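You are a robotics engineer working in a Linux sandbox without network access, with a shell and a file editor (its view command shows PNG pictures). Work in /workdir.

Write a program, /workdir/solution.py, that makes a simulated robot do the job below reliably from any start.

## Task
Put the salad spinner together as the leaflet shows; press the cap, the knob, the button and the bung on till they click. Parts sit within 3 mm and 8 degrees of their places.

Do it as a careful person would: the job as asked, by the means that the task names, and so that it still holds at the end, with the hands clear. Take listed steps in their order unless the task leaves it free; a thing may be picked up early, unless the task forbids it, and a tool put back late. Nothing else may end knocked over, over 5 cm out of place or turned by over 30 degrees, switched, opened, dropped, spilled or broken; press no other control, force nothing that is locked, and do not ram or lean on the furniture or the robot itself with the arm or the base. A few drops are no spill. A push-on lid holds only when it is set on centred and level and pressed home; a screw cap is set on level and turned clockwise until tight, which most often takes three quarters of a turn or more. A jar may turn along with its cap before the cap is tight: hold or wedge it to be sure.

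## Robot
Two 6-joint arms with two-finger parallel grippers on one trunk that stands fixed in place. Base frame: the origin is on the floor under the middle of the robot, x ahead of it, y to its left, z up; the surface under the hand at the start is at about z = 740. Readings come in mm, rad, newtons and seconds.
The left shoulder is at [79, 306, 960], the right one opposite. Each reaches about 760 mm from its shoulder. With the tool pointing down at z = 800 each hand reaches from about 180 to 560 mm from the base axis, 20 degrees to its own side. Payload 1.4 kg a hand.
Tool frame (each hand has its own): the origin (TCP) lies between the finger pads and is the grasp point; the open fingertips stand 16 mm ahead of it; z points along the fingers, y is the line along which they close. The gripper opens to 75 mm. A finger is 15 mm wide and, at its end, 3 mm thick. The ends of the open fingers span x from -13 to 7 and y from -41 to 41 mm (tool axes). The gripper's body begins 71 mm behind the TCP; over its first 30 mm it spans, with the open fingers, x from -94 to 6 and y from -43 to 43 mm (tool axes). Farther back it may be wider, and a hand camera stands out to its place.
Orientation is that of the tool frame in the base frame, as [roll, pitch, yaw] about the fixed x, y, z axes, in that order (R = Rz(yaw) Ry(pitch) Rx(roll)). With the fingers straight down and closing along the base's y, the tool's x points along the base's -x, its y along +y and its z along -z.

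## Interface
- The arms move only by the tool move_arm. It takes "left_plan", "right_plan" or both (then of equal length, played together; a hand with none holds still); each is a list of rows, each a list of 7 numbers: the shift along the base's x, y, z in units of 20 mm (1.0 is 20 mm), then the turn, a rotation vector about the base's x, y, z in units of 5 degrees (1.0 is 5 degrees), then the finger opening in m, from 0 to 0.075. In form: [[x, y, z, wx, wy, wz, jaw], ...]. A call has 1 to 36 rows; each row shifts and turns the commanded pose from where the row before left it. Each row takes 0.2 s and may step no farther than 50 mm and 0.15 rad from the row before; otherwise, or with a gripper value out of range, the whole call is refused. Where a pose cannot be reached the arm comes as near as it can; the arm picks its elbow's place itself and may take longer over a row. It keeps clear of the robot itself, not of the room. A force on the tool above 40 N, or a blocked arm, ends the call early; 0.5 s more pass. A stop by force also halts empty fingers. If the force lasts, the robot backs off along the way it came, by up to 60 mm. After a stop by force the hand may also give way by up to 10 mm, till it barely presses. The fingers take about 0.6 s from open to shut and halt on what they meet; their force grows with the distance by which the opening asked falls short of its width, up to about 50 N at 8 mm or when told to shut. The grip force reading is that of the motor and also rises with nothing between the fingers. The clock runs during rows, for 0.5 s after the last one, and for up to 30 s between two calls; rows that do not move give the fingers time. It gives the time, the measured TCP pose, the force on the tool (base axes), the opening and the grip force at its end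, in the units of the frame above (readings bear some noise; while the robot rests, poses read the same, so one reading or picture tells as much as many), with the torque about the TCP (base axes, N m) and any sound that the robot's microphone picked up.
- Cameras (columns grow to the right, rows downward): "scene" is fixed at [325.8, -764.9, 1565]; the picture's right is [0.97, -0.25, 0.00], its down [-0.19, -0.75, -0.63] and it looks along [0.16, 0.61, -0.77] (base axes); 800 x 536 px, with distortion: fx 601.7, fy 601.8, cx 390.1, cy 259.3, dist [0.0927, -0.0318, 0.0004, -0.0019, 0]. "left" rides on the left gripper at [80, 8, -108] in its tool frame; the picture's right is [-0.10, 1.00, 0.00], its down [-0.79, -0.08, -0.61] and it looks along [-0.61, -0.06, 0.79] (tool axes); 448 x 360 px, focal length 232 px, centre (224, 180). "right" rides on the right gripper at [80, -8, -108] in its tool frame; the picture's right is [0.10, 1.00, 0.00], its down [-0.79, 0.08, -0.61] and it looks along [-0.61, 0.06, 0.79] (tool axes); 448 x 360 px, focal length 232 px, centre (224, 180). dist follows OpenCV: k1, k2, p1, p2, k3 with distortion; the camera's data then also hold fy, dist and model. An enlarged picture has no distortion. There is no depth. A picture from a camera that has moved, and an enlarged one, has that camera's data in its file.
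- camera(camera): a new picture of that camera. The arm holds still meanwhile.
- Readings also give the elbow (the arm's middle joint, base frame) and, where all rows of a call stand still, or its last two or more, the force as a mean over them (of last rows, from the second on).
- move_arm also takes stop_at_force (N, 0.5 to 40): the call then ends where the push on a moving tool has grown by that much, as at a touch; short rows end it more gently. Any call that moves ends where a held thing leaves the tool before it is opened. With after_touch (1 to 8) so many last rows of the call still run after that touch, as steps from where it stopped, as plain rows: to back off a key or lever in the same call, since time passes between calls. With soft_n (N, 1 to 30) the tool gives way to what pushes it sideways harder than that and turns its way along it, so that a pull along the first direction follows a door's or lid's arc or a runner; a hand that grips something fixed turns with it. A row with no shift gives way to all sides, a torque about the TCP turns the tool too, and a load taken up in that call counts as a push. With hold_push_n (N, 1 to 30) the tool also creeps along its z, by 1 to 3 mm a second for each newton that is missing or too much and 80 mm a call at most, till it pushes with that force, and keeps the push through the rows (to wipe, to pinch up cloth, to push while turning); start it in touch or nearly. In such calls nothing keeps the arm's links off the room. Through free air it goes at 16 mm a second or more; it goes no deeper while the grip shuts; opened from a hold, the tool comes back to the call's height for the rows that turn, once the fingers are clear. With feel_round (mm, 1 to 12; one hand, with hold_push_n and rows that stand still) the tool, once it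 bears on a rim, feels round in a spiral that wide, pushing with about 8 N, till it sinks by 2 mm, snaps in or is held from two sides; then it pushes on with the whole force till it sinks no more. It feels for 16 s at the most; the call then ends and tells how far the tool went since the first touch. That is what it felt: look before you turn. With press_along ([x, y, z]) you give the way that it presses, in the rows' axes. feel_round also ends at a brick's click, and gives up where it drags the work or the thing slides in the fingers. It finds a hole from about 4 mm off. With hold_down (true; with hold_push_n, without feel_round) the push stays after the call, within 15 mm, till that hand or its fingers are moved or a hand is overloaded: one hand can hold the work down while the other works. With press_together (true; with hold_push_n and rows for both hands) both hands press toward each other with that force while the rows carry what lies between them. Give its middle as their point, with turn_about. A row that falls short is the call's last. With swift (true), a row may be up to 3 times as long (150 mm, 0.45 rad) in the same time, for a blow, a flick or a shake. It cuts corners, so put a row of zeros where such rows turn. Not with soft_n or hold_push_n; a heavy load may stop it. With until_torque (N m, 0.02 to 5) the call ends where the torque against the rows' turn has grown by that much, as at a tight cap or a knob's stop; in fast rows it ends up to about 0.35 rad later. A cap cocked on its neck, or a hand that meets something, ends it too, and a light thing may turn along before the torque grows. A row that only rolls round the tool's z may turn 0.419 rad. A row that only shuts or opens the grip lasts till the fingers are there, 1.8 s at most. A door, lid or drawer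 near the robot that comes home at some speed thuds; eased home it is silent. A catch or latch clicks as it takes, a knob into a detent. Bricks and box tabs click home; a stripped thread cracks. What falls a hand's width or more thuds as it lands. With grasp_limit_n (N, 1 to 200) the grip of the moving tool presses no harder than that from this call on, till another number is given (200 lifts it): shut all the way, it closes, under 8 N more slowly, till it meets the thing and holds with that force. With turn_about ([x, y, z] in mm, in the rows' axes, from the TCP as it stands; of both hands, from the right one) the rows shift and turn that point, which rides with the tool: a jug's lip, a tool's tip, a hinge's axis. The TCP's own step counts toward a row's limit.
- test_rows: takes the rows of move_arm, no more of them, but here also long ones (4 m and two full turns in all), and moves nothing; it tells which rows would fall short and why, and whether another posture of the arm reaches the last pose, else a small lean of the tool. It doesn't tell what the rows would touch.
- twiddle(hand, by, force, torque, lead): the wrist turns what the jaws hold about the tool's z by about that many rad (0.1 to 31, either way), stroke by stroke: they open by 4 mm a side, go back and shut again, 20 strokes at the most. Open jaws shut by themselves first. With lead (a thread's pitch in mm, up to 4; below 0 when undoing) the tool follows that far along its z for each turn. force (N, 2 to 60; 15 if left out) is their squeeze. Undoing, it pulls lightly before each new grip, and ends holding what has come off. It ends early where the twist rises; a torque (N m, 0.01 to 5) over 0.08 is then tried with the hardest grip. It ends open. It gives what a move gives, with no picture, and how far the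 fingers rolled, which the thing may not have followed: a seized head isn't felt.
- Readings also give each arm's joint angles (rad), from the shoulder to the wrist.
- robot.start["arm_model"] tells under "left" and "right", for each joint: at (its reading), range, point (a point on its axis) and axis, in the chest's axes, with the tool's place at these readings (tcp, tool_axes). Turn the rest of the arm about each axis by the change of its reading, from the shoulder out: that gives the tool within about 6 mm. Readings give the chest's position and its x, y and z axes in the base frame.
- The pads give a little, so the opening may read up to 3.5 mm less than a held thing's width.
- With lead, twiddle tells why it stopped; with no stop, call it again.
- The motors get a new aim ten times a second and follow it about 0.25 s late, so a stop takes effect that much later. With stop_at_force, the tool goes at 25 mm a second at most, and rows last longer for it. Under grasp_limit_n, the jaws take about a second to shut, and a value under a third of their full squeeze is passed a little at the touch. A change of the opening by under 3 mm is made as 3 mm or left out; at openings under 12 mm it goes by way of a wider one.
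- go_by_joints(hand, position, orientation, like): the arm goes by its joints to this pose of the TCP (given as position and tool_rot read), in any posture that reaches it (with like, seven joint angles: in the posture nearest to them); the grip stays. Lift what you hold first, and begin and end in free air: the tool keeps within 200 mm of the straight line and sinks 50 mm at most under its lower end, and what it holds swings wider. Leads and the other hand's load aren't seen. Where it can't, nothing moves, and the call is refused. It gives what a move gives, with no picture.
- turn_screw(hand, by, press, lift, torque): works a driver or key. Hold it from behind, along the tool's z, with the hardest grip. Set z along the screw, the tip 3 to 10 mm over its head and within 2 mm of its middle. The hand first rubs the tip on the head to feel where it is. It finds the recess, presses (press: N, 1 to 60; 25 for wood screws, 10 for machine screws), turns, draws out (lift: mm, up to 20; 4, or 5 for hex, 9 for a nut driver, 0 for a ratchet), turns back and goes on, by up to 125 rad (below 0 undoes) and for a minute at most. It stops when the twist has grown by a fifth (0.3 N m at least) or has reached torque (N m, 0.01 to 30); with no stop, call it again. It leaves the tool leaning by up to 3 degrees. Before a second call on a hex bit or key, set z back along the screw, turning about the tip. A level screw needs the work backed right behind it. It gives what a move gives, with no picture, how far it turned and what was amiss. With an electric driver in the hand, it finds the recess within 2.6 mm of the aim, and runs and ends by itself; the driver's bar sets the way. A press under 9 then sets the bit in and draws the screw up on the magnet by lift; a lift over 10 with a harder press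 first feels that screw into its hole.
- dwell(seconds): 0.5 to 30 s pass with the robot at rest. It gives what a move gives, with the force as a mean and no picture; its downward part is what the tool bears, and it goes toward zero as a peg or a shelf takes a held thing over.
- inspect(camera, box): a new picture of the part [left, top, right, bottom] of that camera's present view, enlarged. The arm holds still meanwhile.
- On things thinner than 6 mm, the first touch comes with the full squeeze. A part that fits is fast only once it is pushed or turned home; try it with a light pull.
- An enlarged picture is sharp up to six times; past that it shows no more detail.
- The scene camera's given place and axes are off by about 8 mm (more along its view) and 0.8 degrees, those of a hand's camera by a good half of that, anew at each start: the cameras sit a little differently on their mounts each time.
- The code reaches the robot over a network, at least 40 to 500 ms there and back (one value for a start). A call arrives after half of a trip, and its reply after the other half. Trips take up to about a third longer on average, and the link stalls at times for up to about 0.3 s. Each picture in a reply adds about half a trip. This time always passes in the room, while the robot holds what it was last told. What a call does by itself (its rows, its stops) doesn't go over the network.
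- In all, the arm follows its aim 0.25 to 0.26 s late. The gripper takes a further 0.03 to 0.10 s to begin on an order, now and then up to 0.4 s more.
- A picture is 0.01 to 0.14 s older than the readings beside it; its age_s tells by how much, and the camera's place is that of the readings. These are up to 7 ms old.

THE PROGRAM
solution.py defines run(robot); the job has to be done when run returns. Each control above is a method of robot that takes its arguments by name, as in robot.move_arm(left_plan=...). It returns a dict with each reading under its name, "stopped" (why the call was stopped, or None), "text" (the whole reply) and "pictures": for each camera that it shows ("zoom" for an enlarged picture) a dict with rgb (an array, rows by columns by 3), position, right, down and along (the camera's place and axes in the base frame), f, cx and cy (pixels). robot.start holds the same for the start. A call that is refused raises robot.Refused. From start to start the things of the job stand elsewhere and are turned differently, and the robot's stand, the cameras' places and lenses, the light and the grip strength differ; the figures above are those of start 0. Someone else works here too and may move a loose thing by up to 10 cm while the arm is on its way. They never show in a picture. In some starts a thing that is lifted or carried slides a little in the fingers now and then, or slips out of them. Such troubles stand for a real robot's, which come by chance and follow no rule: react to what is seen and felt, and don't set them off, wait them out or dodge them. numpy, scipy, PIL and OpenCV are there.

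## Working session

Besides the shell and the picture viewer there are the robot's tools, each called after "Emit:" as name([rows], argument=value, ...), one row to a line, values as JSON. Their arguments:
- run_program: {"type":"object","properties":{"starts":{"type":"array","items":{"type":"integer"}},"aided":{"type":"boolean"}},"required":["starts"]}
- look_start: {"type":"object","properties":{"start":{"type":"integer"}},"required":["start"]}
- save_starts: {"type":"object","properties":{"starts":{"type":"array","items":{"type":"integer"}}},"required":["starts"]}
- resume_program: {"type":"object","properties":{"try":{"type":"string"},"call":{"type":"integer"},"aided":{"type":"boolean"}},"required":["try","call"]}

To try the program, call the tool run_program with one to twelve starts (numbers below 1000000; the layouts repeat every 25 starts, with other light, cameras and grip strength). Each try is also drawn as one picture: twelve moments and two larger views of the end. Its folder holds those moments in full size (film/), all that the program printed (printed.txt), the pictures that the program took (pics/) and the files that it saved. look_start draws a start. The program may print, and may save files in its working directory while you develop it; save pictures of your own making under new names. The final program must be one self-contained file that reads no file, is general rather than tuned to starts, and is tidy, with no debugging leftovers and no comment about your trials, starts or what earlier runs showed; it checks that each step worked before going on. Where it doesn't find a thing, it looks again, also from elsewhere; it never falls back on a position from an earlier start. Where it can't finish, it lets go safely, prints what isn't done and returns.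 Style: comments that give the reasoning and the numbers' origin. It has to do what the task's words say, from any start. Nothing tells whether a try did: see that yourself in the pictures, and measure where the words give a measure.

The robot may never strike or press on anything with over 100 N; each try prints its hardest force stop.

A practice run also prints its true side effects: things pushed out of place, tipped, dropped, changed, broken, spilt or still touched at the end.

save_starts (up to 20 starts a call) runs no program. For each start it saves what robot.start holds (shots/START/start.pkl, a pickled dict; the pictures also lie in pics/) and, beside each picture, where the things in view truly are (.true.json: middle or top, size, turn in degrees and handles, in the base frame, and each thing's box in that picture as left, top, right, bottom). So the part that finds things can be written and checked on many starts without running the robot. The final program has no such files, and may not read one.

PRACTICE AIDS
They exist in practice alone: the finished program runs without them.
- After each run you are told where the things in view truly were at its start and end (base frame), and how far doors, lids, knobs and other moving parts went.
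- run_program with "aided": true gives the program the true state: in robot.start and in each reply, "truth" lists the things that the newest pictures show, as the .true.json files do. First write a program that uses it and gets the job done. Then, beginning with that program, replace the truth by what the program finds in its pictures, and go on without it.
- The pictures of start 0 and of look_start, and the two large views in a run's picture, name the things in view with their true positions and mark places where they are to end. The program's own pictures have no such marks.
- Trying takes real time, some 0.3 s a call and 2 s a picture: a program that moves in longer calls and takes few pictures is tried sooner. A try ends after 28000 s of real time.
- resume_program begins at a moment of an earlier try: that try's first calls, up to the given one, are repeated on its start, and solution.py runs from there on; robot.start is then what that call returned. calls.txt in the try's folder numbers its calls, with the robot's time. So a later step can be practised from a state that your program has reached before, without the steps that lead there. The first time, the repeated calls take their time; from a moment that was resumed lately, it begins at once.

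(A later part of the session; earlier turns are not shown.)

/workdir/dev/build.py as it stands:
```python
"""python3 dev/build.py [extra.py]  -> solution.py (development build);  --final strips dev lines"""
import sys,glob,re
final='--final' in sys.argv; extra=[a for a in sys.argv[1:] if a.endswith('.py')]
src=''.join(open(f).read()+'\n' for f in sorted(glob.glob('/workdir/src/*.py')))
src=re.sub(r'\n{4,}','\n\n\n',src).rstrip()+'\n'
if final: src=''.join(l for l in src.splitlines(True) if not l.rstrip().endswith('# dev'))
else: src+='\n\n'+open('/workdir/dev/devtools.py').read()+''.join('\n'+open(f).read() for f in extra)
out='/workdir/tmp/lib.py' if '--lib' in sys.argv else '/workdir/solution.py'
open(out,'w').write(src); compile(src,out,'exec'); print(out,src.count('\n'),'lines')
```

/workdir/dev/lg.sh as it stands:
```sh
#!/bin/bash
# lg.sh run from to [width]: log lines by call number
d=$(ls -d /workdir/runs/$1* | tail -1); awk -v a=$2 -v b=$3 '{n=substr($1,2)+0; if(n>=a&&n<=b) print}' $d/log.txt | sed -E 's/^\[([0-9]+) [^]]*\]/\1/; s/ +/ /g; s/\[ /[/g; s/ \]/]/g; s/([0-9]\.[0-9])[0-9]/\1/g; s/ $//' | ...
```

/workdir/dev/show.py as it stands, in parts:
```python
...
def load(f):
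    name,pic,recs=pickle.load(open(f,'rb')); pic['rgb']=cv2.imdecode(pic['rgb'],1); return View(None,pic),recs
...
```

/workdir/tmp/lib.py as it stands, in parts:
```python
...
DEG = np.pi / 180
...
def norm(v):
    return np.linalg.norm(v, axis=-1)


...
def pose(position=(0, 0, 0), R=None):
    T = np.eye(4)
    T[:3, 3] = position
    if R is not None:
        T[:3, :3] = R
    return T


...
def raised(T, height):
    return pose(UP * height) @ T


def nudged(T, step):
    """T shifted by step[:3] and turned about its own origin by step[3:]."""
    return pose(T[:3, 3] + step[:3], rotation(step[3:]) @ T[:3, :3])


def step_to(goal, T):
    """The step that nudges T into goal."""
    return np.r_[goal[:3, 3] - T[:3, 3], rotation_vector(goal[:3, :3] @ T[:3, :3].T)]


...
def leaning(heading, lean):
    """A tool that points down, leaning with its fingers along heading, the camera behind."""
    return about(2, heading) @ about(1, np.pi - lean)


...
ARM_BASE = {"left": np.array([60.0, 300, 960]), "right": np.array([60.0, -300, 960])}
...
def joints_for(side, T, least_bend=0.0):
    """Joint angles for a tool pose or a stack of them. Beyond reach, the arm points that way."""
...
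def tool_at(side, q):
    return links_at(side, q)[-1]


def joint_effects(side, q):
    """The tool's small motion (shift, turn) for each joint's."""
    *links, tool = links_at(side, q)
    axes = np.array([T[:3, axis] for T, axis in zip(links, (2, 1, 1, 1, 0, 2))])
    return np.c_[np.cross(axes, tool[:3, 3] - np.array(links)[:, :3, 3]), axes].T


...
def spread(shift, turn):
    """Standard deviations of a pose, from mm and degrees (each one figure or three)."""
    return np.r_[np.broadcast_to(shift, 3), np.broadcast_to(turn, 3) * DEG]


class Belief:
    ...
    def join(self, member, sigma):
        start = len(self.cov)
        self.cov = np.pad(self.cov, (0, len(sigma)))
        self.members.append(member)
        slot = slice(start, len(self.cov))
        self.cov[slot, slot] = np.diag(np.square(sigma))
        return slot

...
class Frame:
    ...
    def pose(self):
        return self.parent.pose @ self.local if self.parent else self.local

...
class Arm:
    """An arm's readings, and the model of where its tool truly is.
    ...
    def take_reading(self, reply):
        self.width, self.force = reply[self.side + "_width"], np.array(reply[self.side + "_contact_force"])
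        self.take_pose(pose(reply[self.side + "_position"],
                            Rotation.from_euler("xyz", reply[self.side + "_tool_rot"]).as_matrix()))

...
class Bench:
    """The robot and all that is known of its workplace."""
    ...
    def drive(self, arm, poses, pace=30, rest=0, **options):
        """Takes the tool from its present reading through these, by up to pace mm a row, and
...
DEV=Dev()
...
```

```bash
cd /workdir && cat > dev/fric5.py <<'E'
import pickle,numpy as np
data=pickle.load(open('/workdir/runs/024_start76/fric.pkl','rb'))
for rec in data:
    print('q',rec[0][1][0].round(2))
    n=(len(rec)-1)//5
    for b,j in enumerate((1,2,3,4,0)):
        r=rec[b*n:(b+1)*n+1]
        print('j',j,'cmd ',' '.join(f'{x[0][j]*1e3:5.0f}' for x in r[1:]))
        for k in(0,1):
            d=np.diff([x[1][k] for x in r],axis=0)*1e3
            print('   dq   ',' '.join(f'{v:5.1f}' for v in d[:,j]))
            if k==0:
                for o in [1,2,3]:
                    if o!=j and j in(1,2,3): print('     o',o,' '.join(f'{v:5.1f}' for v in d[:,o]))
E
python3 dev/fric5.py
```

```text
q [-0.38  0.4   1.41  0.74 -0.01 -0.02]
j 1 cmd     12     0     0     2     2     2    -2    -2    -2    -2    -2    -2    -2    -2    -2    -2     0    16     0     0   -16     0     0     2     2     2     2     0
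   dq      6.1  -1.3   0.1   0.1   2.1  10.2  -1.6   0.2   1.3  -2.2   0.1  -8.6   0.0   0.0  -0.8  -9.1  -0.0   5.1   1.7  -0.2  -3.1  -0.1   0.0  -0.1   0.6  -0.4  -0.1  -0.3
     o 2   2.2   2.5   0.3   0.3   5.4  -9.3   7.5  -0.7  -3.8  -2.0  -1.8   7.4  -1.1  -2.9  -0.4   4.2   0.5   0.4   0.5   0.8  -3.3  -0.3   0.0  -0.3   1.2   1.8   0.6   0.5
     o 3  -4.3  -3.3  -0.4  -0.4  -5.4  -0.9   1.2   0.5   1.5  -1.7  -0.2   1.2  -3.0   2.9   0.2  -1.0  -0.4   0.5  -0.2  -0.5   0.3   0.4   0.0   0.4   0.1  -1.4  -0.5  -0.1
   dq     10.4   4.5   0.3  -0.1   3.9   4.6   0.5  -0.4  -0.1  -6.5   0.9   0.7  -1.1   0.1  -8.9  -1.9   0.0   9.6   0.5   0.0 -11.8   1.4  -0.1   0.0  -2.2  -0.3   6.8  -2.8
j 2 cmd     12     0     0     2     2     2    -2    -2    -2    -2    -2    -2    -2    -2    -2    -2     0    16     0     0   -16     0     0     2     2     2     2     0
   dq     12.5  -1.8   0.5   1.3   0.1   4.1  -6.7  -0.4  -1.8  -4.3  -1.8   1.4  -0.0  -8.5  -7.4   5.6  -0.3  11.1   5.1   0.8 -15.4  -0.3  -0.5   0.2   3.0   2.0   2.1   2.4
     o 1   0.0   1.3  -0.3  -0.0   0.2   1.4  -0.1  -0.6   0.4  -1.1   0.4  -0.6   0.6   1.0   1.8  -1.9  -0.1   0.9  -0.5  -0.2   0.5  -0.1   0.3  -0.1  -0.1   0.3   0.7  -0.9
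     o 3  -0.4   2.5  -0.1  -1.2  -0.3   1.6  -0.2  -1.0   1.4  -1.6   1.4   1.2  -0.6   0.5   2.6   1.3   0.4  -2.0  -0.5  -0.5   0.9   0.4   0.1  -0.1  -1.0   0.7   1.2  -3.5
   dq      9.8  -1.0   0.0   2.3   2.6   5.6   0.4  -3.6  -5.1  -5.2   0.2  -4.2  -1.1  -0.8  -8.9   1.5   2.3  13.2   1.0   0.5 -10.8  -0.8   0.0   8.7   0.4  -0.3  -4.0   1.1
j 3 cmd     24     0     0     4     4     4    -4    -4    -4    -4    -4    -4    -4    -4    -4    -4     0    32     0     0   -32     0     0     4     4     4     4     0
   dq     11.8  -0.7   0.0  11.5   2.7   3.7  -0.9  -0.6   1.8  -0.2  -1.4   0.1  -3.4 -16.7  -1.6   0.7  -2.2   7.6   1.7   0.4  -1.5  -6.2  -2.4   1.2  -0.8  -0.1  -0.5   2.7
     o 1   1.0  -1.6   0.0   1.2  -1.5   0.7   0.2  -0.1   0.4   2.4  -0.8   0.3   0.5  -1.5   0.3   1.2  -0.6   0.3  -0.6  -0.1   0.1   0.9  -0.3   0.2   1.0  -1.1  -0.3   0.9
     o 2  -1.9   2.4   0.0  -6.7   2.8   2.7  -1.3  -2.3  -2.3  -2.1   0.1  -0.4  -1.0  11.3  -1.6  -3.9   0.8   0.1   4.9  -0.3  -8.6   0.3   0.7   0.6  -0.2   1.2   0.8  -1.6
   dq      4.7   4.4   0.4   5.9   3.7   2.5   5.1   1.9  -3.2   1.4  -6.7  -0.3   0.9  -2.5  -7.6  -1.4   0.5   6.4   3.6   0.0  -6.0  -4.1   0.0  -2.2  -2.6  -0.5   0.2   0.0
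j 4 cmd     24     0     0     4     4     4    -4    -4    -4    -4    -4    -4    -4    -4    -4    -4     0    32     0     0   -32     0     0     4     4     4     4     0
   dq      8.7   6.8   0.0   2.5   8.8   0.8  -0.2  -0.8   0.1  -6.5  -0.7  -1.1  -4.8  -0.8  -5.4   0.6   0.0   5.3   2.1   0.0 -10.2  -1.9   0.0  -0.0   0.4   0.1   2.6   2.1
   dq     11.8   4.1  -0.0   2.2   0.7   3.8   2.5  -0.2  -2.2   0.2  -2.0  -2.1  -0.5  -4.6  -4.9  -7.6  -2.0  12.0   2.1  -0.0  -6.6  -2.7   0.0  -0.0   0.4   1.9  -0.3  -0.6
j 0 cmd      6     0     0     1     1     1    -1    -1    -1    -1    -1    -1    -1    -1    -1    -1     0     8     0     0    -8     0     0     1     1     1     1     0
   dq      3.8   0.1   0.0   0.8  -1.0   0.0   1.1  -0.2  -0.2  -2.3   0.0   0.0   0.0  -1.8  -1.0  -1.2  -0.3   3.9   0.1   0.1  -6.5   1.5   0.1   0.0   0.2   2.8  -0.1   0.0
   dq      3.7   0.2   0.0   0.0   1.7   3.9  -3.5   0.8  -1.7   0.0  -0.2  -2.1  -1.2  -0.9  -0.1  -0.2   0.1   4.2   0.0   0.0  -5.3  -0.2   0.1   0.0  -0.3   2.5   0.2   0.0
q [-0.28  0.84  0.9   0.38  0.02  0.01]
j 1 cmd     12     0     0     2     2     2    -2    -2    -2    -2    -2    -2    -2    -2    -2    -2     0    16     0     0   -16     0     0     2     2     2     2     0
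   dq     10.9   1.2   0.0   0.0   2.8   1.7   0.1  -0.1   0.0   0.5  -1.3   0.6  -1.7  -2.0  -2.2  -0.8   0.3   2.1   0.6   0.5  -6.0  -0.3   0.4  -0.8   0.6   1.9  -0.1   0.4
     o 2   0.2  -2.6   0.0   1.2  -1.3   2.2   0.2  -1.1  -0.8   3.1  -2.9  -6.9   2.0   9.5   0.1  -3.5  -1.3   6.2  -0.3  -0.8   2.1  -0.2  -1.1   1.0   3.9  -6.5  -2.9  -1.1
     o 3  -4.2  -0.5   0.0  -1.2   0.5  -0.8  -0.3   1.2   0.8   0.5  -1.8   1.2  -1.3  -3.5   1.1   2.3   1.0  -2.2  -0.3   0.4  -2.1   0.5   0.7  -0.3  -2.5   1.7  -3.0   0.7
   dq      7.4   2.1   0.5  -0.7   1.0   2.4  -1.0   1.4   0.2   0.7   0.0  -1.4  -1.9   0.5  -3.5  -0.5  -1.4   3.0   0.5   0.1  -2.4  -0.2  -0.5  -1.5   0.8  -0.7   0.4   0.0
j 2 cmd     12     0     0     2     2     2    -2    -2    -2    -2    -2    -2    -2    -2    -2    -2     0    16     0     0   -16     0     0     2     2     2     2     0
   dq     15.7  -4.9   2.0   4.8   2.2   1.6  -4.2  -1.1  -1.5   0.9  -4.2   0.4 -14.6  12.1   0.1  -0.3  -0.4   7.4   0.0   0.0 -19.4   0.0   0.0   3.7   5.9  -0.6   1.5   1.1
     o 1   1.3   0.6  -0.8  -1.1  -0.1   0.1   0.8  -0.6   0.4  -0.8  -0.1  -0.2   1.6  -0.7  -0.1  -0.8  -0.0   2.0   0.0   0.0  -0.1   0.0   0.0   0.9  -0.3  -0.1  -0.3  -0.4
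     o 3   1.1   0.3  -2.2  -0.7   0.9   0.3   0.5  -0.4   1.1  -1.0  -1.7  -0.1   3.1   0.7  -2.0  -0.9   0.4   1.7   0.0   0.0  -1.5   0.0   0.0   2.3  -0.6   0.7   0.8  -0.7
   dq      9.4  -0.6  -0.2   3.8  -4.9   3.3  -3.6  -2.8  -5.7   1.2   1.6  -5.2  -4.6  -3.7 -14.7   6.4   5.1   8.0   4.6  -3.0 -10.5  -3.8   3.3   2.1   3.6  12.8   2.6  -0.2
j 3 cmd     24     0     0     4     4     4    -4    -4    -4    -4    -4    -4    -4    -4    -4    -4     0    32     0     0   -32     0     0     4     4     4     4     0
   dq      4.6  -1.2  -0.7   7.2  -0.8   4.9   6.9   4.2   0.2  -1.2   1.0  -3.3   3.7 -19.9   0.7  -2.2  -0.4  11.2  11.7  -4.1 -14.6 -12.6   0.0   0.3   2.0  -1.8   2.4   0.0
     o 1   0.1  -0.9  -0.4   1.0  -1.7   1.8  -0.2   0.5  -0.2  -0.1   0.6  -1.3   1.6  -0.7   0.1   0.3  -0.5   0.6   0.5  -1.3   1.7  -2.4   0.0   0.1   1.9  -0.9   0.1   0.0
     o 2   5.3   2.1   1.1  -2.2  10.6  -8.7 -13.7   3.2  -0.0  -4.7   2.4   2.6  -5.3  15.7  -2.8 -10.1   0.8   2.2  -7.2   3.3   4.9   7.0   0.0   1.6 -11.9   0.7   4.5   0.0
   dq      4.3  10.6   0.3   1.1  -2.8   8.1   5.4   1.3   0.4  -0.0  -6.2   2.5   1.5  -8.6   1.8  -9.0   0.2   0.4   0.0   0.0  -4.8  -2.6   0.3  -0.7  -1.1  -2.7   3.1   0.3
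j 4 cmd     24     0     0     4     4     4    -4    -4    -4    -4    -4    -4    -4    -4    -4    -4     0    32     0     0   -32     0     0     4     4     4     4     0
   dq     14.7   3.6  -0.0  -0.6   5.4   5.3   2.3  -2.0  -0.9  -0.3   0.1 -10.2  -0.9  -5.9   0.1  -6.5  -2.0  17.9   1.9   0.0 -13.9  -4.3   0.0  -2.2   2.6   1.2   6.6  -0.2
   dq     10.8   1.0   0.0   1.5  13.2  -1.7  -0.2  -0.9   1.8  -2.4  -3.7  -2.5   1.7 -12.9   1.8  -6.2   0.1   9.7   7.3   0.1 -13.1  -5.8   0.0   0.9   0.9   0.0   1.2  -0.1
j 0 cmd      6     0     0     1     1     1    -1    -1    -1    -1    -1    -1    -1    -1    -1    -1     0     8     0     0    -8     0     0     1     1     1     1     0
   dq      4.7  -0.0  -0.1   1.1   1.3   1.5  -1.6  -0.1  -0.2  -2.1   0.3  -1.2  -2.6  -0.1  -0.5  -0.5  -0.1   5.3   0.8  -0.6  -6.7  -0.4   0.1   0.8   1.0   2.0   0.1   0.1
   dq      5.4   0.1   0.0   3.3   0.9   1.8  -0.1  -2.6  -1.8  -0.4  -1.1  -1.2  -0.2  -2.1  -0.4  -1.8   0.2   5.3   0.2   0.0  -5.3  -0.1   0.1   1.7   0.4   1.7  -0.9   0.0
```

```bash
cd /workdir && cat > dev/probe_fric3.py <<'E'
def run(robot):
    bench=Bench(robot); data=[]; rng=np.random.default_rng(1); DEV.quiet=True
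    L=Arm.LAG.copy()
    for (x,y,z),lean,head in ((440,150,900),20,-20),((630,130,890),42,-18),((300,250,900),10,0):
        goals=[]
        for arm in bench.arms:
            s=np.sign(ARM_BASE[arm.side][1]); goal=pose((x,s*y,z))@leaning(s*head*DEG,lean*DEG); goals.append(goal)
            bench.drive(arm,[goal],30,1)
        lag=[np.zeros(6),np.zeros(6)]
        def go(steps,scale,g,rest,pace):
            n=int(np.ceil(max(norm(s[:3]) for s in steps)/pace+1e-6)); plans={}; pre=[]
            for k,(a,st) in enumerate(zip(bench.arms,steps)):
                turn=joints_for(a.side,nudged(a.read,st))-a.q
                slack=scale*np.where(np.abs(turn)>0.001,np.sign(turn)*L-lag[k],0)
                total=st+joint_effects(a.side,a.q)@slack
                new=np.clip(lag[k]+slack+turn,-L,L); pre.append((a.q,lag[k]+slack+turn-new)); lag[k]=new
                plans[a.side+'_plan']=[[*map(float,total/n/spread(20,5)),.075]]*n+[[0]*6+[.075]]*rest
            r=robot.move_arm(**plans)
            for k,a in enumerate(bench.arms):
                a.take_reading(r); lag[k]=np.clip(lag[k]+g*(pre[k][1]-(a.q-pre[k][0])),-L,L)
        for rep in range(5):
            for scale,g,rest,turns,gain in [(0,0,0,0,1),(0,0,2,0,1),(0,0,2,1,1),(.5,.5,0,0,1),(.5,.5,2,0,1),(1,0,0,1,1),(1,.5,2,0,1),(.5,.5,2,0,.7)]:
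                go([step_to(raised(G,25),a.read) for G,a in zip(goals,bench.arms)],0,0,0,15)
                go([step_to(raised(G,11),a.read) for G,a in zip(goals,bench.arms)],scale,g,rest,12)
                T=[pose(np.r_[rng.normal(size=2)*1.2,0])@G for G in goals]; errs=[]
                for h in 4,0,0,0:
                    steps=[step_to(raised(G,h),a.read)*np.r_[1,1,1,turns,turns,turns]*(1 if len(errs)<2 else gain) for G,a in zip(T,bench.arms)]
                    go(steps,scale,g,rest,4)
                    errs.append([step_to(a.read,raised(G,h)) for G,a in zip(T,bench.arms)])
                data.append((x,(scale,g,rest,turns,gain),np.array(errs)))
    pickle.dump(data,open('fric.pkl','wb'))
E
python3 dev/build.py dev/probe_fric3.py
```

```text
/workdir/solution.py 2410 lines
```

Emit:
run_program(starts=[76,77], aided=true)

```text
start 76: the program ran to its end; ended at 897 s after 726 calls; force stops 0; side effects: none; picture: runs/025_start76/film.png
truly, at the start (base frame, mm): spinner bowl middle [508.0, 40.0, 790.0], turned -90.0 degrees; spinner basket middle [586.0, 380.0, 787.0], turned -90.0 degrees; drive plate middle [430.0, 256.0, 785.0], turned -90.0 degrees; spinner lid middle [570.0, -283.0, 761.0], turned -90.0 degrees; small gear middle [617.0, -115.0, 757.0], turned 20.0 degrees; planet gear middle [573.0, -128.0, 757.0], turned -90.0 degrees; planet gear middle [498.0, -118.0, 757.0], turned -8.0 degrees; planet gear middle [428.0, -91.0, 757.0], turned 43.0 degrees; crank wheel middle [386.0, -325.0, 768.0], turned 119.0 degrees; spacer collar middle [433.0, -208.0, 752.0], turned -90.0 degrees; brake plunger middle [623.0, 69.0, 751.0], turned 112.0 degrees; centre cap middle [373.0, -142.0, 755.0], turned -52.0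 degrees; crank knob middle [638.0, 160.0, 754.0], turned -140.0 degrees; brake button middle [453.0, 428.0, 759.0], turned -90.0 degrees; bung middle [367.0, 460.0, 759.0], turned -176.0 degrees; gear board middle [508.0, -238.0, 744.0], turned -90.0 degrees
truly, at the end (base frame, mm): spinner bowl middle [508.0, 40.0, 790.0], turned -90.0 degrees; spinner basket middle [586.0, 380.0, 787.0], turned -90.0 degrees; drive plate middle [430.0, 256.0, 785.0], turned -90.0 degrees; spinner lid middle [570.0, -283.0, 761.0], turned -90.0 degrees; small gear middle [617.0, -115.0, 757.0], turned 20.0 degrees; planet gear middle [573.0, -128.0, 757.0], turned -90.0 degrees; planet gear middle [498.0, -118.0, 757.0], turned -8.0 degrees; planet gear middle [428.0, -91.0, 757.0], turned 43.0 degrees; crank wheel middle [386.0, -325.0, 768.0], turned 119.0 degrees; spacer collar middle [433.0, -208.0, 752.0], turned -90.0 degrees; brake plunger middle [623.0, 69.0, 751.0], turned 112.0 degrees; centre cap middle [373.0, -142.0, 755.0], turned -52.0 degrees; crank knob middle [638.0, 160.0, 754.0], turned -140.0 degrees; brake button middle [453.0, 428.0, 759.0], turned -90.0 degrees; bung middle [367.0, 460.0, 759.0], turned -176.0 degrees; gear board middle [508.0, -238.0, 744.0], turned -90.0 degrees

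start 77: the program ran to its end; ended at 1033 s after 726 calls; force stops 0; side effects: none; picture: runs/025_start77/film.png
truly, at the start (base frame, mm): spinner bowl middle [408.0, -10.0, 790.0], turned -90.0 degrees; spinner basket middle [561.0, 340.0, 787.0], turned -28.0 degrees; drive plate middle [313.0, 209.0, 785.0], turned -93.0 degrees; spinner lid middle [470.0, -333.0, 761.0], turned -90.0 degrees; small gear middle [556.0, -153.0, 757.0], turned 175.0 degrees; planet gear middle [473.0, -178.0, 757.0], turned -90.0 degrees; planet gear middle [397.0, -182.0, 757.0], turned -167.0 degrees; planet gear middle [255.0, -156.0, 757.0], turned -93.0 degrees; crank wheel middle [287.0, -393.0, 768.0], turned -69.0 degrees; spacer collar middle [328.0, -244.0, 752.0], turned -99.0 degrees; brake plunger middle [484.0, 135.0, 759.0], turned -175.0 degrees; centre cap middle [283.0, -224.0, 755.0], turned 143.0 degrees; crank knob middle [530.0, 51.0, 751.0], turned 105.0 degrees; brake button middle [292.0, 431.0, 757.0], turned -109.0 degrees; bung middle [253.0, 359.0, 759.0], turned -158.0 degrees; gear board middle [408.0, -288.0, 744.0], turned -90.0 degrees
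truly, at the end (base frame, mm): spinner bowl middle [311.0, -17.0, 790.0], turned -91.0 degrees; spinner basket middle [561.0, 340.0, 787.0], turned -28.0 degrees; drive plate middle [313.0, 209.0, 785.0], turned -93.0 degrees; spinner lid middle [470.0, -333.0, 761.0], turned -90.0 degrees; small gear middle [556.0, -153.0, 757.0], turned 175.0 degrees; planet gear middle [473.0, -178.0, 757.0], turned -90.0 degrees; planet gear middle [397.0, -182.0, 757.0], turned -167.0 degrees; planet gear middle [255.0, -156.0, 757.0], turned -93.0 degrees; crank wheel middle [287.0, -393.0, 768.0], turned -69.0 degrees; spacer collar middle [328.0, -244.0, 752.0], turned -99.0 degrees; brake plunger middle [484.0, 135.0, 759.0], turned -175.0 degrees; centre cap middle [283.0, -224.0, 755.0], turned 143.0 degrees; crank knob middle [530.0, 51.0, 751.0], turned 105.0 degrees; brake button middle [292.0, 431.0, 757.0], turned -109.0 degrees; bung middle [253.0, 359.0, 759.0], turned -158.0 degrees; basket board middle [394.0, 268.0, 744.0], turned -93.0 degrees
```

```bash
cd /workdir && cat > dev/fric6.py <<'E'
import pickle,numpy as np,glob,sys
np.set_printoptions(precision=2,suppress=True,linewidth=200)
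data=sum([pickle.load(open(f,'rb')) for f in glob.glob(f'/workdir/runs/{sys.argv[1]}_*/fric.pkl')],[])
for key in dict.fromkeys(d[1] for d in data):
    E=np.concatenate([d[2] for d in data if d[1]==key],1)
    n=np.linalg.norm(E[...,:3],axis=-1)
    print(key,'rms',np.sqrt((n**2).mean(1)),'lat',np.sqrt((E[...,:2]**2).sum(-1).mean(1)),'zmean',E[...,2].mean(1),'max',n.max(1),'hit',(n[1:].min(0)<1).mean().round(2),'rot',np.degrees(np.sqrt((E[-1,:,3:]**2).sum(-1).mean())).round(2))
for x in dict.fromkeys(d[0] for d in data):
    E=np.concatenate([d[2] for d in data if d[0]==x],1); print(x,np.sqrt((E[1:,:,:3]**2).mean((0,1))))
E
python3 dev/fric6.py 025
```

```text
(0, 0, 0, 0, 1) rms [3.   2.01 2.28 2.29] lat [1.61 1.3  1.26 1.31] zmean [ 1.48  0.23 -0.69 -1.21] max [ 8.87  7.63  9.95 10.21] hit 0.62 rot 0.9
(0, 0, 2, 0, 1) rms [3.35 2.06 2.   1.97] lat [1.21 1.11 0.95 1.19] zmean [ 1.91 -0.03 -0.44 -0.76] max [9.67 9.36 9.67 9.33] hit 0.77 rot 0.8
(0, 0, 2, 1, 1) rms [2.63 1.44 1.49 1.74] lat [1.02 0.83 0.91 1.36] zmean [ 1.62  0.24 -0.59 -0.22] max [6.45 4.91 5.32 4.71] hit 0.72 rot 0.32
(0.5, 0.5, 0, 0, 1) rms [2.48 1.85 2.12 2.46] lat [1.49 1.14 1.44 1.59] zmean [ 0.81 -0.51 -0.19 -0.38] max [8.11 7.03 7.49 8.1 ] hit 0.7 rot 0.85
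(0.5, 0.5, 2, 0, 1) rms [1.74 1.21 1.37 2.1 ] lat [0.87 0.91 0.92 1.28] zmean [ 0.47  0.05 -0.35 -0.44] max [4.3  2.93 4.37 5.56] hit 0.87 rot 0.66
(1, 0, 0, 1, 1) rms [1.71 1.54 2.06 2.14] lat [1.08 1.19 1.48 1.46] zmean [ 0.21 -0.05  0.05  0.15] max [5.42 3.46 4.63 5.  ] hit 0.53 rot 0.45
(1, 0.5, 2, 0, 1) rms [1.76 1.41 1.46 1.82] lat [1.01 0.91 1.15 1.25] zmean [-0.13 -0.5  -0.13 -0.34] max [5.54 3.29 4.36 4.61] hit 0.77 rot 1.12
(0.5, 0.5, 2, 0, 0.7) rms [1.89 1.46 1.35 1.13] lat [0.93 0.91 0.81 0.74] zmean [ 0.79 -0.2  -0.41 -0.25] max [6.01 6.64 3.41 4.36] hit 0.8 rot 0.68
440 [0.74 0.54 0.87]
630 [1.43 0.67 2.16]
300 [0.71 0.48 0.67]
```

```bash
cd /workdir && cat > tmp/a.py <<'E'
import pickle,numpy as np,glob,sys
np.set_printoptions(precision=1,suppress=True,linewidth=200,formatter={'float':lambda v:f'{v:5.1f}'})
for f in sorted(glob.glob('/workdir/runs/025_*/fric.pkl')):
    data=pickle.load(open(f,'rb'))
    for x in 440,630,300:
        E=np.array([d[2] for d in data if d[0]==x]); print(f[-20:-9],x,[np.sqrt((E[:,1:,k,:3]**2).mean((0,1))) for k in(0,1)])
    for x,key,E in data:
        for k in(0,1):
            if np.abs(E[:,k,:3]).max()>5.5: print(x,k,key,*[np.r_[e[:3],np.degrees(e[4])] for e in E[:,k]])
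E
python3 tmp/a.py
```

```text
025_start76 440 [array([  0.8,   0.6,   0.9]), array([  0.9,   0.6,   0.9])]
025_start76 630 [array([  1.4,   0.7,   2.5]), array([  1.2,   0.7,   1.6])]
025_start76 300 [array([  0.9,   0.5,   0.8]), array([  0.7,   0.5,   0.7])]
630 0 (0, 0, 0, 0, 1) [  1.2  -0.1   5.8   0.3] [ -1.0   1.1  -0.6   0.7] [  0.8  -0.4   0.2   0.4] [  0.0  -0.2  -1.2   0.5]
630 0 (0, 0, 2, 0, 1) [  1.7   0.0   6.6   0.0] [ -1.0  -0.7  -2.1   0.4] [  0.5  -0.3   0.1   0.2] [  1.2  -0.2   0.9   0.0]
630 1 (0, 0, 0, 0, 1) [ -5.8  -1.2  -3.5   1.1] [  3.2   1.2   1.7   0.2] [ -0.7  -0.6  -4.7   1.1] [  1.0  -0.1  -1.7   0.7]
630 0 (0, 0, 2, 0, 1) [ -0.6   0.8   6.2   0.7] [  1.4  -0.2   1.2   0.7] [ -0.8  -0.1  -4.2   1.0] [  3.7  -0.5   2.7   0.0]
630 0 (0, 0, 2, 0, 1) [  3.7  -1.2   8.1  -0.1] [ -2.3   0.3  -6.7   1.1] [  2.2  -0.4   2.5   0.0] [ -2.5   1.1  -2.8   0.9]
630 1 (0, 0, 2, 0, 1) [  2.2   1.8   8.5  -0.1] [  0.1  -1.0  -0.4   0.4] [ -0.4  -0.5  -0.7   0.4] [ -0.8   0.3  -0.8   0.5]
630 1 (0, 0, 2, 1, 1) [  1.1  -0.8   6.3  -0.3] [  1.0  -0.1   0.8  -0.3] [  0.6  -0.1  -0.2  -0.3] [  0.7  -0.1  -0.2  -0.3]
630 0 (0.5, 0.5, 2, 0, 0.7) [  1.5  -0.4   5.8  -0.2] [  0.3  -0.6  -0.1  -0.1] [  0.4  -0.4   0.0  -0.2] [ -0.3   0.3  -0.9   0.0]
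630 1 (0, 0, 2, 0, 1) [  0.6  -0.1   5.8   0.6] [  0.0  -0.8  -1.7   0.7] [  1.6   1.0   0.4   0.3] [ -1.2  -0.8  -3.2   0.9]
630 0 (0, 0, 2, 1, 1) [  1.5  -0.3   6.1  -0.2] [ -1.9   0.1  -4.5   0.2] [  2.8  -1.0   2.4  -0.9] [  2.7  -0.9   3.8  -0.8]
630 0 (0.5, 0.5, 2, 0, 0.7) [  2.8  -1.0   3.6   0.2] [ -2.6  -0.2  -6.1   1.0] [ -0.2  -0.2   0.6   0.5] [  0.7   0.9   1.1   0.5]
630 0 (0, 0, 2, 0, 1) [  3.9  -0.8   8.8  -0.4] [ -4.3   1.5  -8.2   1.1] [  4.4  -1.8   8.4  -0.5] [ -4.6   1.5  -8.0   1.1]
025_start77 440 [array([  0.6,   0.5,   0.8]), array([  0.7,   0.5,   0.8])]
025_start77 630 [array([  1.7,   0.7,   2.5]), array([  1.4,   0.6,   1.9])]
025_start77 300 [array([  0.6,   0.4,   0.5]), array([  0.7,   0.5,   0.7])]
630 0 (0, 0, 0, 0, 1) [  3.7  -1.1   5.4   0.3] [ -3.8   1.3  -6.5   1.9] [  5.5  -1.1   8.2  -0.2] [ -6.1   1.3  -8.1   2.0]
630 0 (0, 0, 2, 0, 1) [  0.5  -0.5   5.7   0.8] [  0.6   0.5   1.2   0.8] [ -0.3  -0.0  -0.7   0.8] [ -0.1   0.2  -0.8   0.8]
630 0 (0, 0, 0, 0, 1) [  2.5  -1.0   6.7   0.7] [ -1.3   0.8  -2.9   1.4] [  2.3  -0.7   1.8   0.6] [ -1.4   0.7  -3.2   1.4]
630 0 (0.5, 0.5, 0, 0, 1) [  4.5  -1.4   5.4   0.4] [ -3.4   1.4  -6.0   1.7] [  3.7  -1.2   6.4   0.1] [ -5.0   1.5  -6.2   1.7]
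630 1 (0.5, 0.5, 0, 0, 1) [  4.7   2.5   6.1   0.3] [ -1.8  -0.9  -3.5   1.7] [ -0.2  -0.0  -1.7   1.4] [  2.1   0.4   1.8   0.9]
630 1 (0, 0, 0, 0, 1) [  4.3   1.1   7.7   0.3] [ -2.7  -0.7  -5.1   1.4] [  4.8   1.5   5.4  -0.3] [ -5.4  -1.8  -7.6   1.7]
630 0 (0.5, 0.5, 0, 0, 1) [  2.7  -0.2   5.1   0.4] [ -2.9   0.9  -3.6   1.5] [  3.4  -1.8   3.5   0.1] [ -4.3   1.2  -5.7   1.6]
630 0 (0, 0, 2, 0, 1) [  2.5  -1.6   6.9   0.3] [ -2.0   0.6  -3.2   1.1] [  2.2  -0.6   2.9   0.1] [ -1.9   0.5  -3.4   1.1]
630 1 (0.5, 0.5, 0, 0, 1) [  3.4  -0.1   6.3  -0.1] [ -1.9  -0.3  -1.6   0.8] [  1.2   0.3   1.2   0.1] [  1.1   0.5   1.3   0.1]
```

```bash
cd /workdir && cat > dev/probe_fric3.py <<'E'
def run(robot):
    bench=Bench(robot); data=[]; rng=np.random.default_rng(1); DEV.quiet=True
    L=Arm.LAG.copy()
    for (x,y,z),lean,head in ((450,170,910),20,-20),((630,130,890),42,-18),((560,200,900),55,-12):
        goals=[]
        for arm in bench.arms:
            s=np.sign(ARM_BASE[arm.side][1]); goal=pose((x,s*y,z))@leaning(s*head*DEG,lean*DEG); goals.append(goal)
            bench.drive(arm,[goal],30,1)
        lag=[np.zeros(6),np.zeros(6)]
        def go(steps,scale,g,rest,pace,hold=0):
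            n=int(np.ceil(max(norm(s[:3]) for s in steps)/pace+1e-6)); plans={}; pre=[]
            for k,(a,st) in enumerate(zip(bench.arms,steps)):
                J=joint_effects(a.side,a.q); turn=np.linalg.solve(J,st)
                idle=(np.abs(turn)<hold)&(np.sign(turn)*lag[k]<.6*L)&(np.arange(6)>2)
                turn[idle]=0; turn[:3]+=np.linalg.solve(J[:3,:3],st[:3]-J[:3]@turn)
                slack=np.r_[[scale]*3,1,1,1]*np.where(np.abs(turn)>0.0005,np.sign(turn)*L-lag[k],0)
                total=step_to(tool_at(a.side,a.q+turn+slack),a.read)
                new=np.clip(lag[k]+slack+turn,-L,L); pre.append((a.q,lag[k]+slack+turn-new)); lag[k]=new
                plans[a.side+'_plan']=[[*map(float,total/n/spread(20,5)),.075]]*n+[[0]*6+[.075]]*rest
            r=robot.move_arm(**plans)
            for k,a in enumerate(bench.arms):
                a.take_reading(r); lag[k]=np.clip(lag[k]+g*(pre[k][1]-(a.q-pre[k][0])),-L,L)
        for rep in range(5):
            for scale,g,rest,hold in [(.5,.5,2,0),(.5,.5,2,.02),(.8,.5,2,.02),(.5,.5,1,.02),(.5,.5,2,.04),(0,.5,2,.03),(.8,1,2,.03),(.5,.2,2,.03)]:
                go([step_to(raised(G,25),a.read) for G,a in zip(goals,bench.arms)],0,0,0,15)
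                go([step_to(raised(G,11),a.read) for G,a in zip(goals,bench.arms)],scale,g,rest,12)
                T=[pose(np.r_[rng.normal(size=2)*1.2,0])@G for G in goals]; errs=[]
                for h in 4,0,0,0:
                    go([step_to(raised(G,h),a.read) for G,a in zip(T,bench.arms)],scale,g,rest,4,hold)
                    errs.append([step_to(a.read,raised(G,h)) for G,a in zip(T,bench.arms)])
                data.append((x,(scale,g,rest,hold),np.array(errs)))
    pickle.dump(data,open('fric.pkl','wb'))
E
python3 dev/build.py dev/probe_fric3.py
```

```text
/workdir/solution.py 2411 lines
```

Emit:
run_program(starts=[76,85], aided=true)

```text
start 76: the program ran to its end; ended at 959 s after 726 calls; force stops 0; side effects: none; picture: runs/026_start76/film.png
truly, at the start (base frame, mm): spinner bowl middle [508.0, 40.0, 790.0], turned -90.0 degrees; spinner basket middle [586.0, 380.0, 787.0], turned -90.0 degrees; drive plate middle [430.0, 256.0, 785.0], turned -90.0 degrees; spinner lid middle [570.0, -283.0, 761.0], turned -90.0 degrees; small gear middle [617.0, -115.0, 757.0], turned 20.0 degrees; planet gear middle [573.0, -128.0, 757.0], turned -90.0 degrees; planet gear middle [498.0, -118.0, 757.0], turned -8.0 degrees; planet gear middle [428.0, -91.0, 757.0], turned 43.0 degrees; crank wheel middle [386.0, -325.0, 768.0], turned 119.0 degrees; spacer collar middle [433.0, -208.0, 752.0], turned -90.0 degrees; brake plunger middle [623.0, 69.0, 751.0], turned 112.0 degrees; centre cap middle [373.0, -142.0, 755.0], turned -52.0 degrees; crank knob middle [638.0, 160.0, 754.0], turned -140.0 degrees; brake button middle [453.0, 428.0, 759.0], turned -90.0 degrees; bung middle [367.0, 460.0, 759.0], turned -176.0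 degrees; gear board middle [508.0, -238.0, 744.0], turned -90.0 degrees
truly, at the end (base frame, mm): spinner bowl middle [508.0, 40.0, 790.0], turned -90.0 degrees; spinner basket middle [586.0, 380.0, 787.0], turned -90.0 degrees; drive plate middle [430.0, 256.0, 785.0], turned -90.0 degrees; spinner lid middle [570.0, -283.0, 761.0], turned -90.0 degrees; small gear middle [617.0, -115.0, 757.0], turned 20.0 degrees; planet gear middle [498.0, -118.0, 757.0], turned -8.0 degrees; planet gear middle [428.0, -91.0, 757.0], turned 43.0 degrees; crank wheel middle [386.0, -325.0, 768.0], turned 119.0 degrees; brake plunger middle [623.0, 69.0, 751.0], turned 112.0 degrees; centre cap middle [373.0, -142.0, 755.0], turned -52.0 degrees; crank knob middle [638.0, 160.0, 754.0], turned -140.0 degrees; brake button middle [453.0, 428.0, 759.0], turned -90.0 degrees; bung middle [367.0, 460.0, 759.0], turned -176.0 degrees; gear board middle [508.0, -238.0, 744.0], turned -90.0 degrees; basket board middle [508.0, 318.0, 744.0], turned -90.0 degrees; spinner leaflet middle [824.0, -36.0, 873.0], turned -80.0 degrees

start 85: the program ran to its end; ended at 919 s after 726 calls; force stops 0; side effects: none; picture: runs/026_start85/film.png
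truly, at the start (base frame, mm): spinner bowl middle [508.0, -60.0, 790.0], turned -90.0 degrees; spinner basket middle [646.0, 262.0, 787.0], turned 92.0 degrees; drive plate middle [419.0, 158.0, 785.0], turned -90.0 degrees; spinner lid middle [570.0, -383.0, 761.0], turned -90.0 degrees; small gear middle [701.0, -232.0, 750.0], turned 87.0 degrees; planet gear middle [587.0, -190.0, 757.0], turned -61.0 degrees; planet gear middle [473.0, -189.0, 757.0], turned 83.0 degrees; planet gear middle [345.0, -204.0, 757.0], turned 23.0 degrees; crank wheel middle [350.0, -413.0, 768.0], turned 58.0 degrees; spacer collar middle [433.0, -308.0, 752.0], turned -90.0 degrees; brake plunger middle [555.0, 57.0, 751.0], turned 77.0 degrees; centre cap middle [403.0, -261.0, 755.0], turned 110.0 degrees; crank knob middle [604.0, 77.0, 759.0], turned 162.0 degrees; brake button middle [434.0, 357.0, 759.0], turned -133.0 degrees; bung middle [362.0, 365.0, 759.0], turned -70.0 degrees; gear board middle [508.0, -338.0, 744.0], turned -90.0 degrees
truly, at the end (base frame, mm): spinner bowl middle [508.0, -60.0, 790.0], turned -90.0 degrees; spinner basket middle [646.0, 262.0, 787.0], turned 92.0 degrees; drive plate middle [419.0, 158.0, 785.0], turned -90.0 degrees; spinner lid middle [570.0, -383.0, 761.0], turned -90.0 degrees; small gear middle [701.0, -232.0, 750.0], turned 87.0 degrees; planet gear middle [587.0, -190.0, 757.0], turned -61.0 degrees; planet gear middle [473.0, -189.0, 757.0], turned 83.0 degrees; planet gear middle [345.0, -204.0, 757.0], turned 23.0 degrees; crank wheel middle [350.0, -413.0, 768.0], turned 58.0 degrees; brake plunger middle [555.0, 57.0, 751.0], turned 77.0 degrees; centre cap middle [403.0, -261.0, 755.0], turned 110.0 degrees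; crank knob middle [604.0, 77.0, 759.0], turned 162.0 degrees; brake button middle [434.0, 357.0, 759.0], turned -133.0 degrees; bung middle [362.0, 365.0, 759.0], turned -70.0 degrees; basket board middle [497.0, 220.0, 744.0], turned -90.0 degrees; gear board middle [508.0, -338.0, 744.0], turned -90.0 degrees
```

```bash
cd /workdir && python3 dev/fric6.py 026
```

```text
(0.5, 0.5, 2, 0) rms [1.46 1.53 1.7  1.38] lat [1.04 0.88 1.05 0.96] zmean [-0.33 -0.4  -0.39 -0.14] max [2.8  4.78 5.68 3.03] hit 0.72 rot 0.39
(0.5, 0.5, 2, 0.02) rms [1.71 1.51 1.61 1.67] lat [0.97 0.83 1.04 1.11] zmean [-0.15 -0.11 -0.36 -0.21] max [4.7  4.1  5.14 6.18] hit 0.68 rot 0.67
(0.8, 0.5, 2, 0.02) rms [1.54 1.51 1.59 1.76] lat [0.9  0.86 1.1  1.22] zmean [-0.42 -0.52  0.09 -0.26] max [5.1  4.5  3.42 4.2 ] hit 0.72 rot 0.66
(0.5, 0.5, 1, 0.02) rms [1.39 1.44 1.47 1.66] lat [0.91 0.82 1.   1.01] zmean [-0.33 -0.26 -0.32 -0.34] max [3.16 6.27 4.1  6.05] hit 0.77 rot 0.65
(0.5, 0.5, 2, 0.04) rms [1.51 1.28 1.62 1.52] lat [0.9  0.85 0.99 1.  ] zmean [-0.26 -0.19 -0.44 -0.21] max [4.09 2.93 4.73 4.46] hit 0.75 rot 0.61
(0, 0.5, 2, 0.03) rms [2.19 1.27 1.42 1.77] lat [1.02 0.9  0.79 0.86] zmean [ 0.94  0.01 -0.75 -0.86] max [7.25 2.41 4.4  6.06] hit 0.78 rot 0.6
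(0.8, 1, 2, 0.03) rms [1.81 1.64 1.75 1.95] lat [1.05 0.84 1.08 1.25] zmean [-0.8  -0.8  -0.63 -0.06] max [4.51 3.94 3.81 5.65] hit 0.62 rot 0.68
(0.5, 0.2, 2, 0.03) rms [1.23 1.44 1.93 1.62] lat [0.84 0.83 1.27 1.1 ] zmean [-0.03 -0.25  0.03 -0.15] max [2.62 3.58 5.39 4.95] hit 0.75 rot 0.6
450 [0.76 0.5  0.94]
630 [1.01 0.62 1.75]
560 [0.64 0.57 0.83]
```

```bash
cd /workdir && sed -n 983,990p runs/023_start76/calls.txt | cut -c1-200; cat dev/plantest2.py; ls runs/023_start91/ck; ls shots | tr '\n' ' '; dev/lg.sh 023_start91 0 9999 700 | grep -E "FOUND|hindr|TROUBLE"
```

```text
983 1258.1 s move_arm
984 1259.2 s move_arm
985 1259.3 s inspect
986 1259.5 s inspect
987 1259.7 s inspect
988 1261.2 s move_arm
989 1262.0 s move_arm
990 1263.1 s move_arm
import sys
exec(open('/workdir/dev/plantest.py').read().split('move=int')[0])
for s in map(int,sys.argv[1:]):
    b=setup(s,np.random.default_rng(s)); t0=time.time(); out=[]
    for stage in('bowl','all'):
        if stage=='all':
            done=[]
            for kind,par,off,rise,drops in STEPS[:10]:
                p=next((p for p in b.parts if p.kind==kind and p not in done)); done.append(p); p.local=b.part(par).pose@pose(off); p.known=True
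        for kind in('knob','plunger'):
            p=b.part(kind); ob=b.obstacles([p]); src=Station(p.pose,ob); best=(np.inf,)
            for arm,grip in itertools.product(b.arms,grips_for(kind)):
                if grip.cost+src.bound(arm,grip).min()<best[0] and grip.free.any():
                    c=np.where(grip.free,grip.cost+src.cost(arm,grip)[0],np.inf)
                    if c.min()<best[0]: best=(c.min(),arm.side[0],tilt_of(p.pose@grip.holds[c.argmin()]@about(0,np.pi))/DEG)
            out.append(f'{stage} {kind} '+(f'{best[0]:.1f}{best[1]}{best[2]:.0f}' if len(best)>1 else 'FAIL'))
    print(s,f'{time.time()-t0:.0f}s',', '.join(out),flush=True)
0054_basket.pkl
0054_room.pkl
0091_on_basket.pkl
0097_plate.pkl
0139_on_plate.pkl
0144_lid.pkl
0198_on_lid.pkl
0205_sun.pkl
0246_on_sun.pkl
0259_planet.pkl
0301_on_planet.pkl
0308_planet.pkl
0363_on_planet.pkl
0370_planet.pkl
0415_on_planet.pkl
0423_wheel.pkl
0463_on_wheel.pkl
0477_collar.pkl
0521_on_collar.pkl
0527_cap.pkl
0572_on_cap.pkl
0585_knob.pkl
0 1 10 11 12 13 14 15 16 17 18 19 2 20 21 22 23 24 25 26 27 28 29 3 30 31 32 33 34 35 36 37 38 39 4 5 6 7 8 9 54 FOUND bowl[507. 38. 790.]t0 basket[653. 364. 787.]t0 plate[431. 256. 785.]t0 lid[565. -285. 761.]t0 sun[655. -117. 758.]t0 planet[584. -108. 757.]t0 planet[467. -82. 752.]t20 planet[373. -92. 758.]t0 wheel[338. -353. 768.]t8 collar[489. -157. 753.]t0 knob[656. 117. 751.]t83 cap[377. -179. 756.]t0 plunger[672. 199. 760.]t0 button[444. 385. 760.]t0 bung[375. 467. 760.]t0 board[509. 317. 748.]t0 board[504. -239. 748.]t0
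54 hindrance here 27.1736795946132 ['sun', 'planet', 'planet', 'planet', 'collar', 'knob', 'cap', 'plunger']
54 hindrance [439.6 13.7 740.] 32.967541050276
54 hindrance [454.6 43.7 740.] 28.38914773911487
54 hindrance [454.6 88.7 740.] 28.23409488033197
54 hindrance [409.6 13.7 740.] 30.91350561765185
54 hindrance [409.6 43.7 740.] 29.2665797928751
54 hindrance [409.6 88.7 740.] 28.9939354423705
315 TROUBLE the planet lies otherwise than it seemed, and needs another grip
585 TROUBLE no grip takes the knob to its place
586 TROUBLE no grip takes the knob to its place
586 TROUBLE no grip takes the knob to its place
586 TROUBLE no grip takes the knob to its place
586 TROUBLE no grip takes the knob to its place
586 TROUBLE no grip takes the knob to its place
```

```bash
cd /workdir && dev/lg.sh 023_start85 0 9999 200 | grep -E "=====|TROUBLE|hindr|WORK|ENTRY|CAUGHT|heard|in hand"; n=$(grep -n "slipped" runs/023_start85/log.txt | head -1 | cut -d: -f1); sed -n "$((n-22)),$((n+8))p" runs/023_start85/log.txt | cut -c1-230
```

```text
56 hindrance here 5.4486348038476 ['sun', 'planet', 'planet', 'planet', 'knob', 'cap', 'plunger']
56 ===== basket left from [637. 263. 787.] t0 lean 30>30 w 18 drop 0.0 cost 2.5/2.5
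71 in hand [-2.2 0.0 -1.4 -0.1 -0.3 0.0]
108 ===== plate right from [411. 158. 785.] t0 lean 35>35 w 12 drop 0.0 cost 0.3/0.3
124 in hand [-1.5 0.0 -1.5 0.0 -0.1 -0.0]
160 ===== lid right from [563. -383. 761.] t0 lean 20>20 w 5 drop 0.0 cost 0.5/0.5
174 in hand [-1.3 -0.1 -0.4 0.0 -0.1 -0.0]
219 ===== sun REST [392.0 193.7 759.8] t90 right from [693. -231. 752.] t85 lean 46>40 w 18.8 drop 0.0 cost 2.9/12.4
236 in hand [-0.5 0.0 -0.3 0.1 0.2 0.2]
238 move r 32 [-284.0 441.0 10.2] -> [631.4 -79.8 903.7] F [0.4 1.5 -0.6] w 0.0 39.5 stopped in row 13 (right hand): the held thing left the tool heard: thud
238 TROUBLE the sun slipped out of the fingers
240 TROUBLE no grip takes the sun to its place
240 TROUBLE no grip takes the sun to its place
240 TROUBLE no grip takes the sun to its place
240 TROUBLE no grip takes the sun to its place
240 TROUBLE no grip takes the sun to its place
[219 257s r326]   fit left px1.0 lid m0.68 n392 s0.1 ok d [-0.08 -0.06 -0.06] [0.04 0.02 0.09]
[219 257s r326]   fit left bowl not visible
[219 257s r326]   seen at [-0.05  0.03  1.01] slant 0.1 doubt 0.37
[219 257s r326] truth [([508.0, -60.0, 846.0], 0, [833.0, 860.0])] [([508.0, -60.0, 790.0], 0, [740.0, 840.0])]
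[219 257s r330] ===== sun REST [392.09 193.72 759.81] t90 right from [ 693. -231.  752.] t85 lean 46>40 w 18.8 drop 0.0 cost 2.9/12.4
[221 268s r339] move l 29 [-467.69  556.83   22.4 ] -> [  72.4  567.9 1012.8] F [-0.2  2.3  0.9] w 75.0 0.1 
[223 272s r343] move r 12 [ 213.37 -128.46 -150.75] -> [ 698.  -238.1  789.8] F [0.  0.6 0.6] w 36.8 0.0 
[226 272s r345]   fit right px5.8 sun m0.91 n126 s3.0 ok d [-0.95 -0.17 -1.59] [ 1.11  5.29 -1.4 ]
[226 272s r345]   fit scene sun not visible
[227 274s r347] move r 3 [  0.69  -0.7  -22.52] -> [ 705.9 -238.6  770. ] F [-5.6 -1.1  1.2] w 36.8 0.2 
[228 274s r347]   fit right px7.5 sun m0.88 n153 s0.9 LOOSEALL(m0.88 s20) d [-0.16 -3.09  0.02] [ 0.01  0.11 -0.11]
[229 275s r348] move r 3 [-0.29 -5.15 -8.04] -> [ 700.4 -243.7  759.8] F [-6.6 -0.4  0.5] w 36.8 0.1 
[230 276s r349] move r 2 [ 2.89  0.83 -0.5 ] -> [ 705.8 -241.4  760.4] F [-7.  -0.8  1.1] w 36.8 0.0 
[231 277s r351] move r 3 [-4.53  1.6   0.15] -> [ 703.6 -241.6  759.4] F [-4.   0.7  0.2] w 36.8 0.0 
[232 278s r352] move r 3 [-6.77 -2.34 -8.76] -> [ 702.2 -242.4  758.1] F [-5.9 -1.3  1. ] w 36.8 0.1 
[233 279s r353] move r 1 [-0.78 -0.26 -1.16] -> [ 702.  -242.6  757.8] F [-2.1 -0.3  3.6] w 36.8 0.0 
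[233 279s r353] at grasp, off [-0.55 -0.26 -0.85 -0.09 -0.04  0.02]
[234 280s r355] move r 2 [0. 0. 0.] -> [ 700.9 -243.8  756.8] F [ 1.2 -0.2  3.4] w 18.9 51.6 
[235 282s r358] move r 6 [ 1.93  1.3  28.18] -> [ 695.1 -242.8  772.4] F [ 0.2 -0.3 -1.3] w 18.9 51.1 
[236 282s r358]   fit right px6.1 sun m0.90 n94 s0.8 ok d [ 0.78 -0.12  1.45] [ 0.01  0.25 -0.33]
[236 282s r358] in hand [-0.57  0.07 -0.38  0.19  0.21  0.23]
[238 287s r365] move r 32 [-284.03  441.02   10.22] -> [631.4 -79.8 903.7] F [ 0.4  1.5 -0.6] w 0.0 39.5 stopped in row 13 (right hand): the held thing left the tool heard: thud
[238 287s r365] TROUBLE the sun slipped out of the fingers
[240 287s r366] clue right sun [ 698.  -154.   757.5] -> sun 1.71 [ 702.88 -154.44  752.91] tilt 90
[240 287s r367]   fit right px2.7 sun m0.74 n165 s0.0 ok d [ 0.16  0.   -0.23] [0.02 0.17 0.08]
[240 287s r368] TROUBLE no grip takes the sun to its place
[240 287s r369] TROUBLE no grip takes the sun to its place
[240 287s r370] TROUBLE no grip takes the sun to its place
[240 287s r372] TROUBLE no grip takes the sun to its place
[240 287s r373] TROUBLE no grip takes the sun to its place
[242 301s r382] move r 27 [-536.61 -477.46  103.32] -> [  95.6 -555.2 1008.5] F [ 0.5 -3.2  2. ] w 0.0 39.8 
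```

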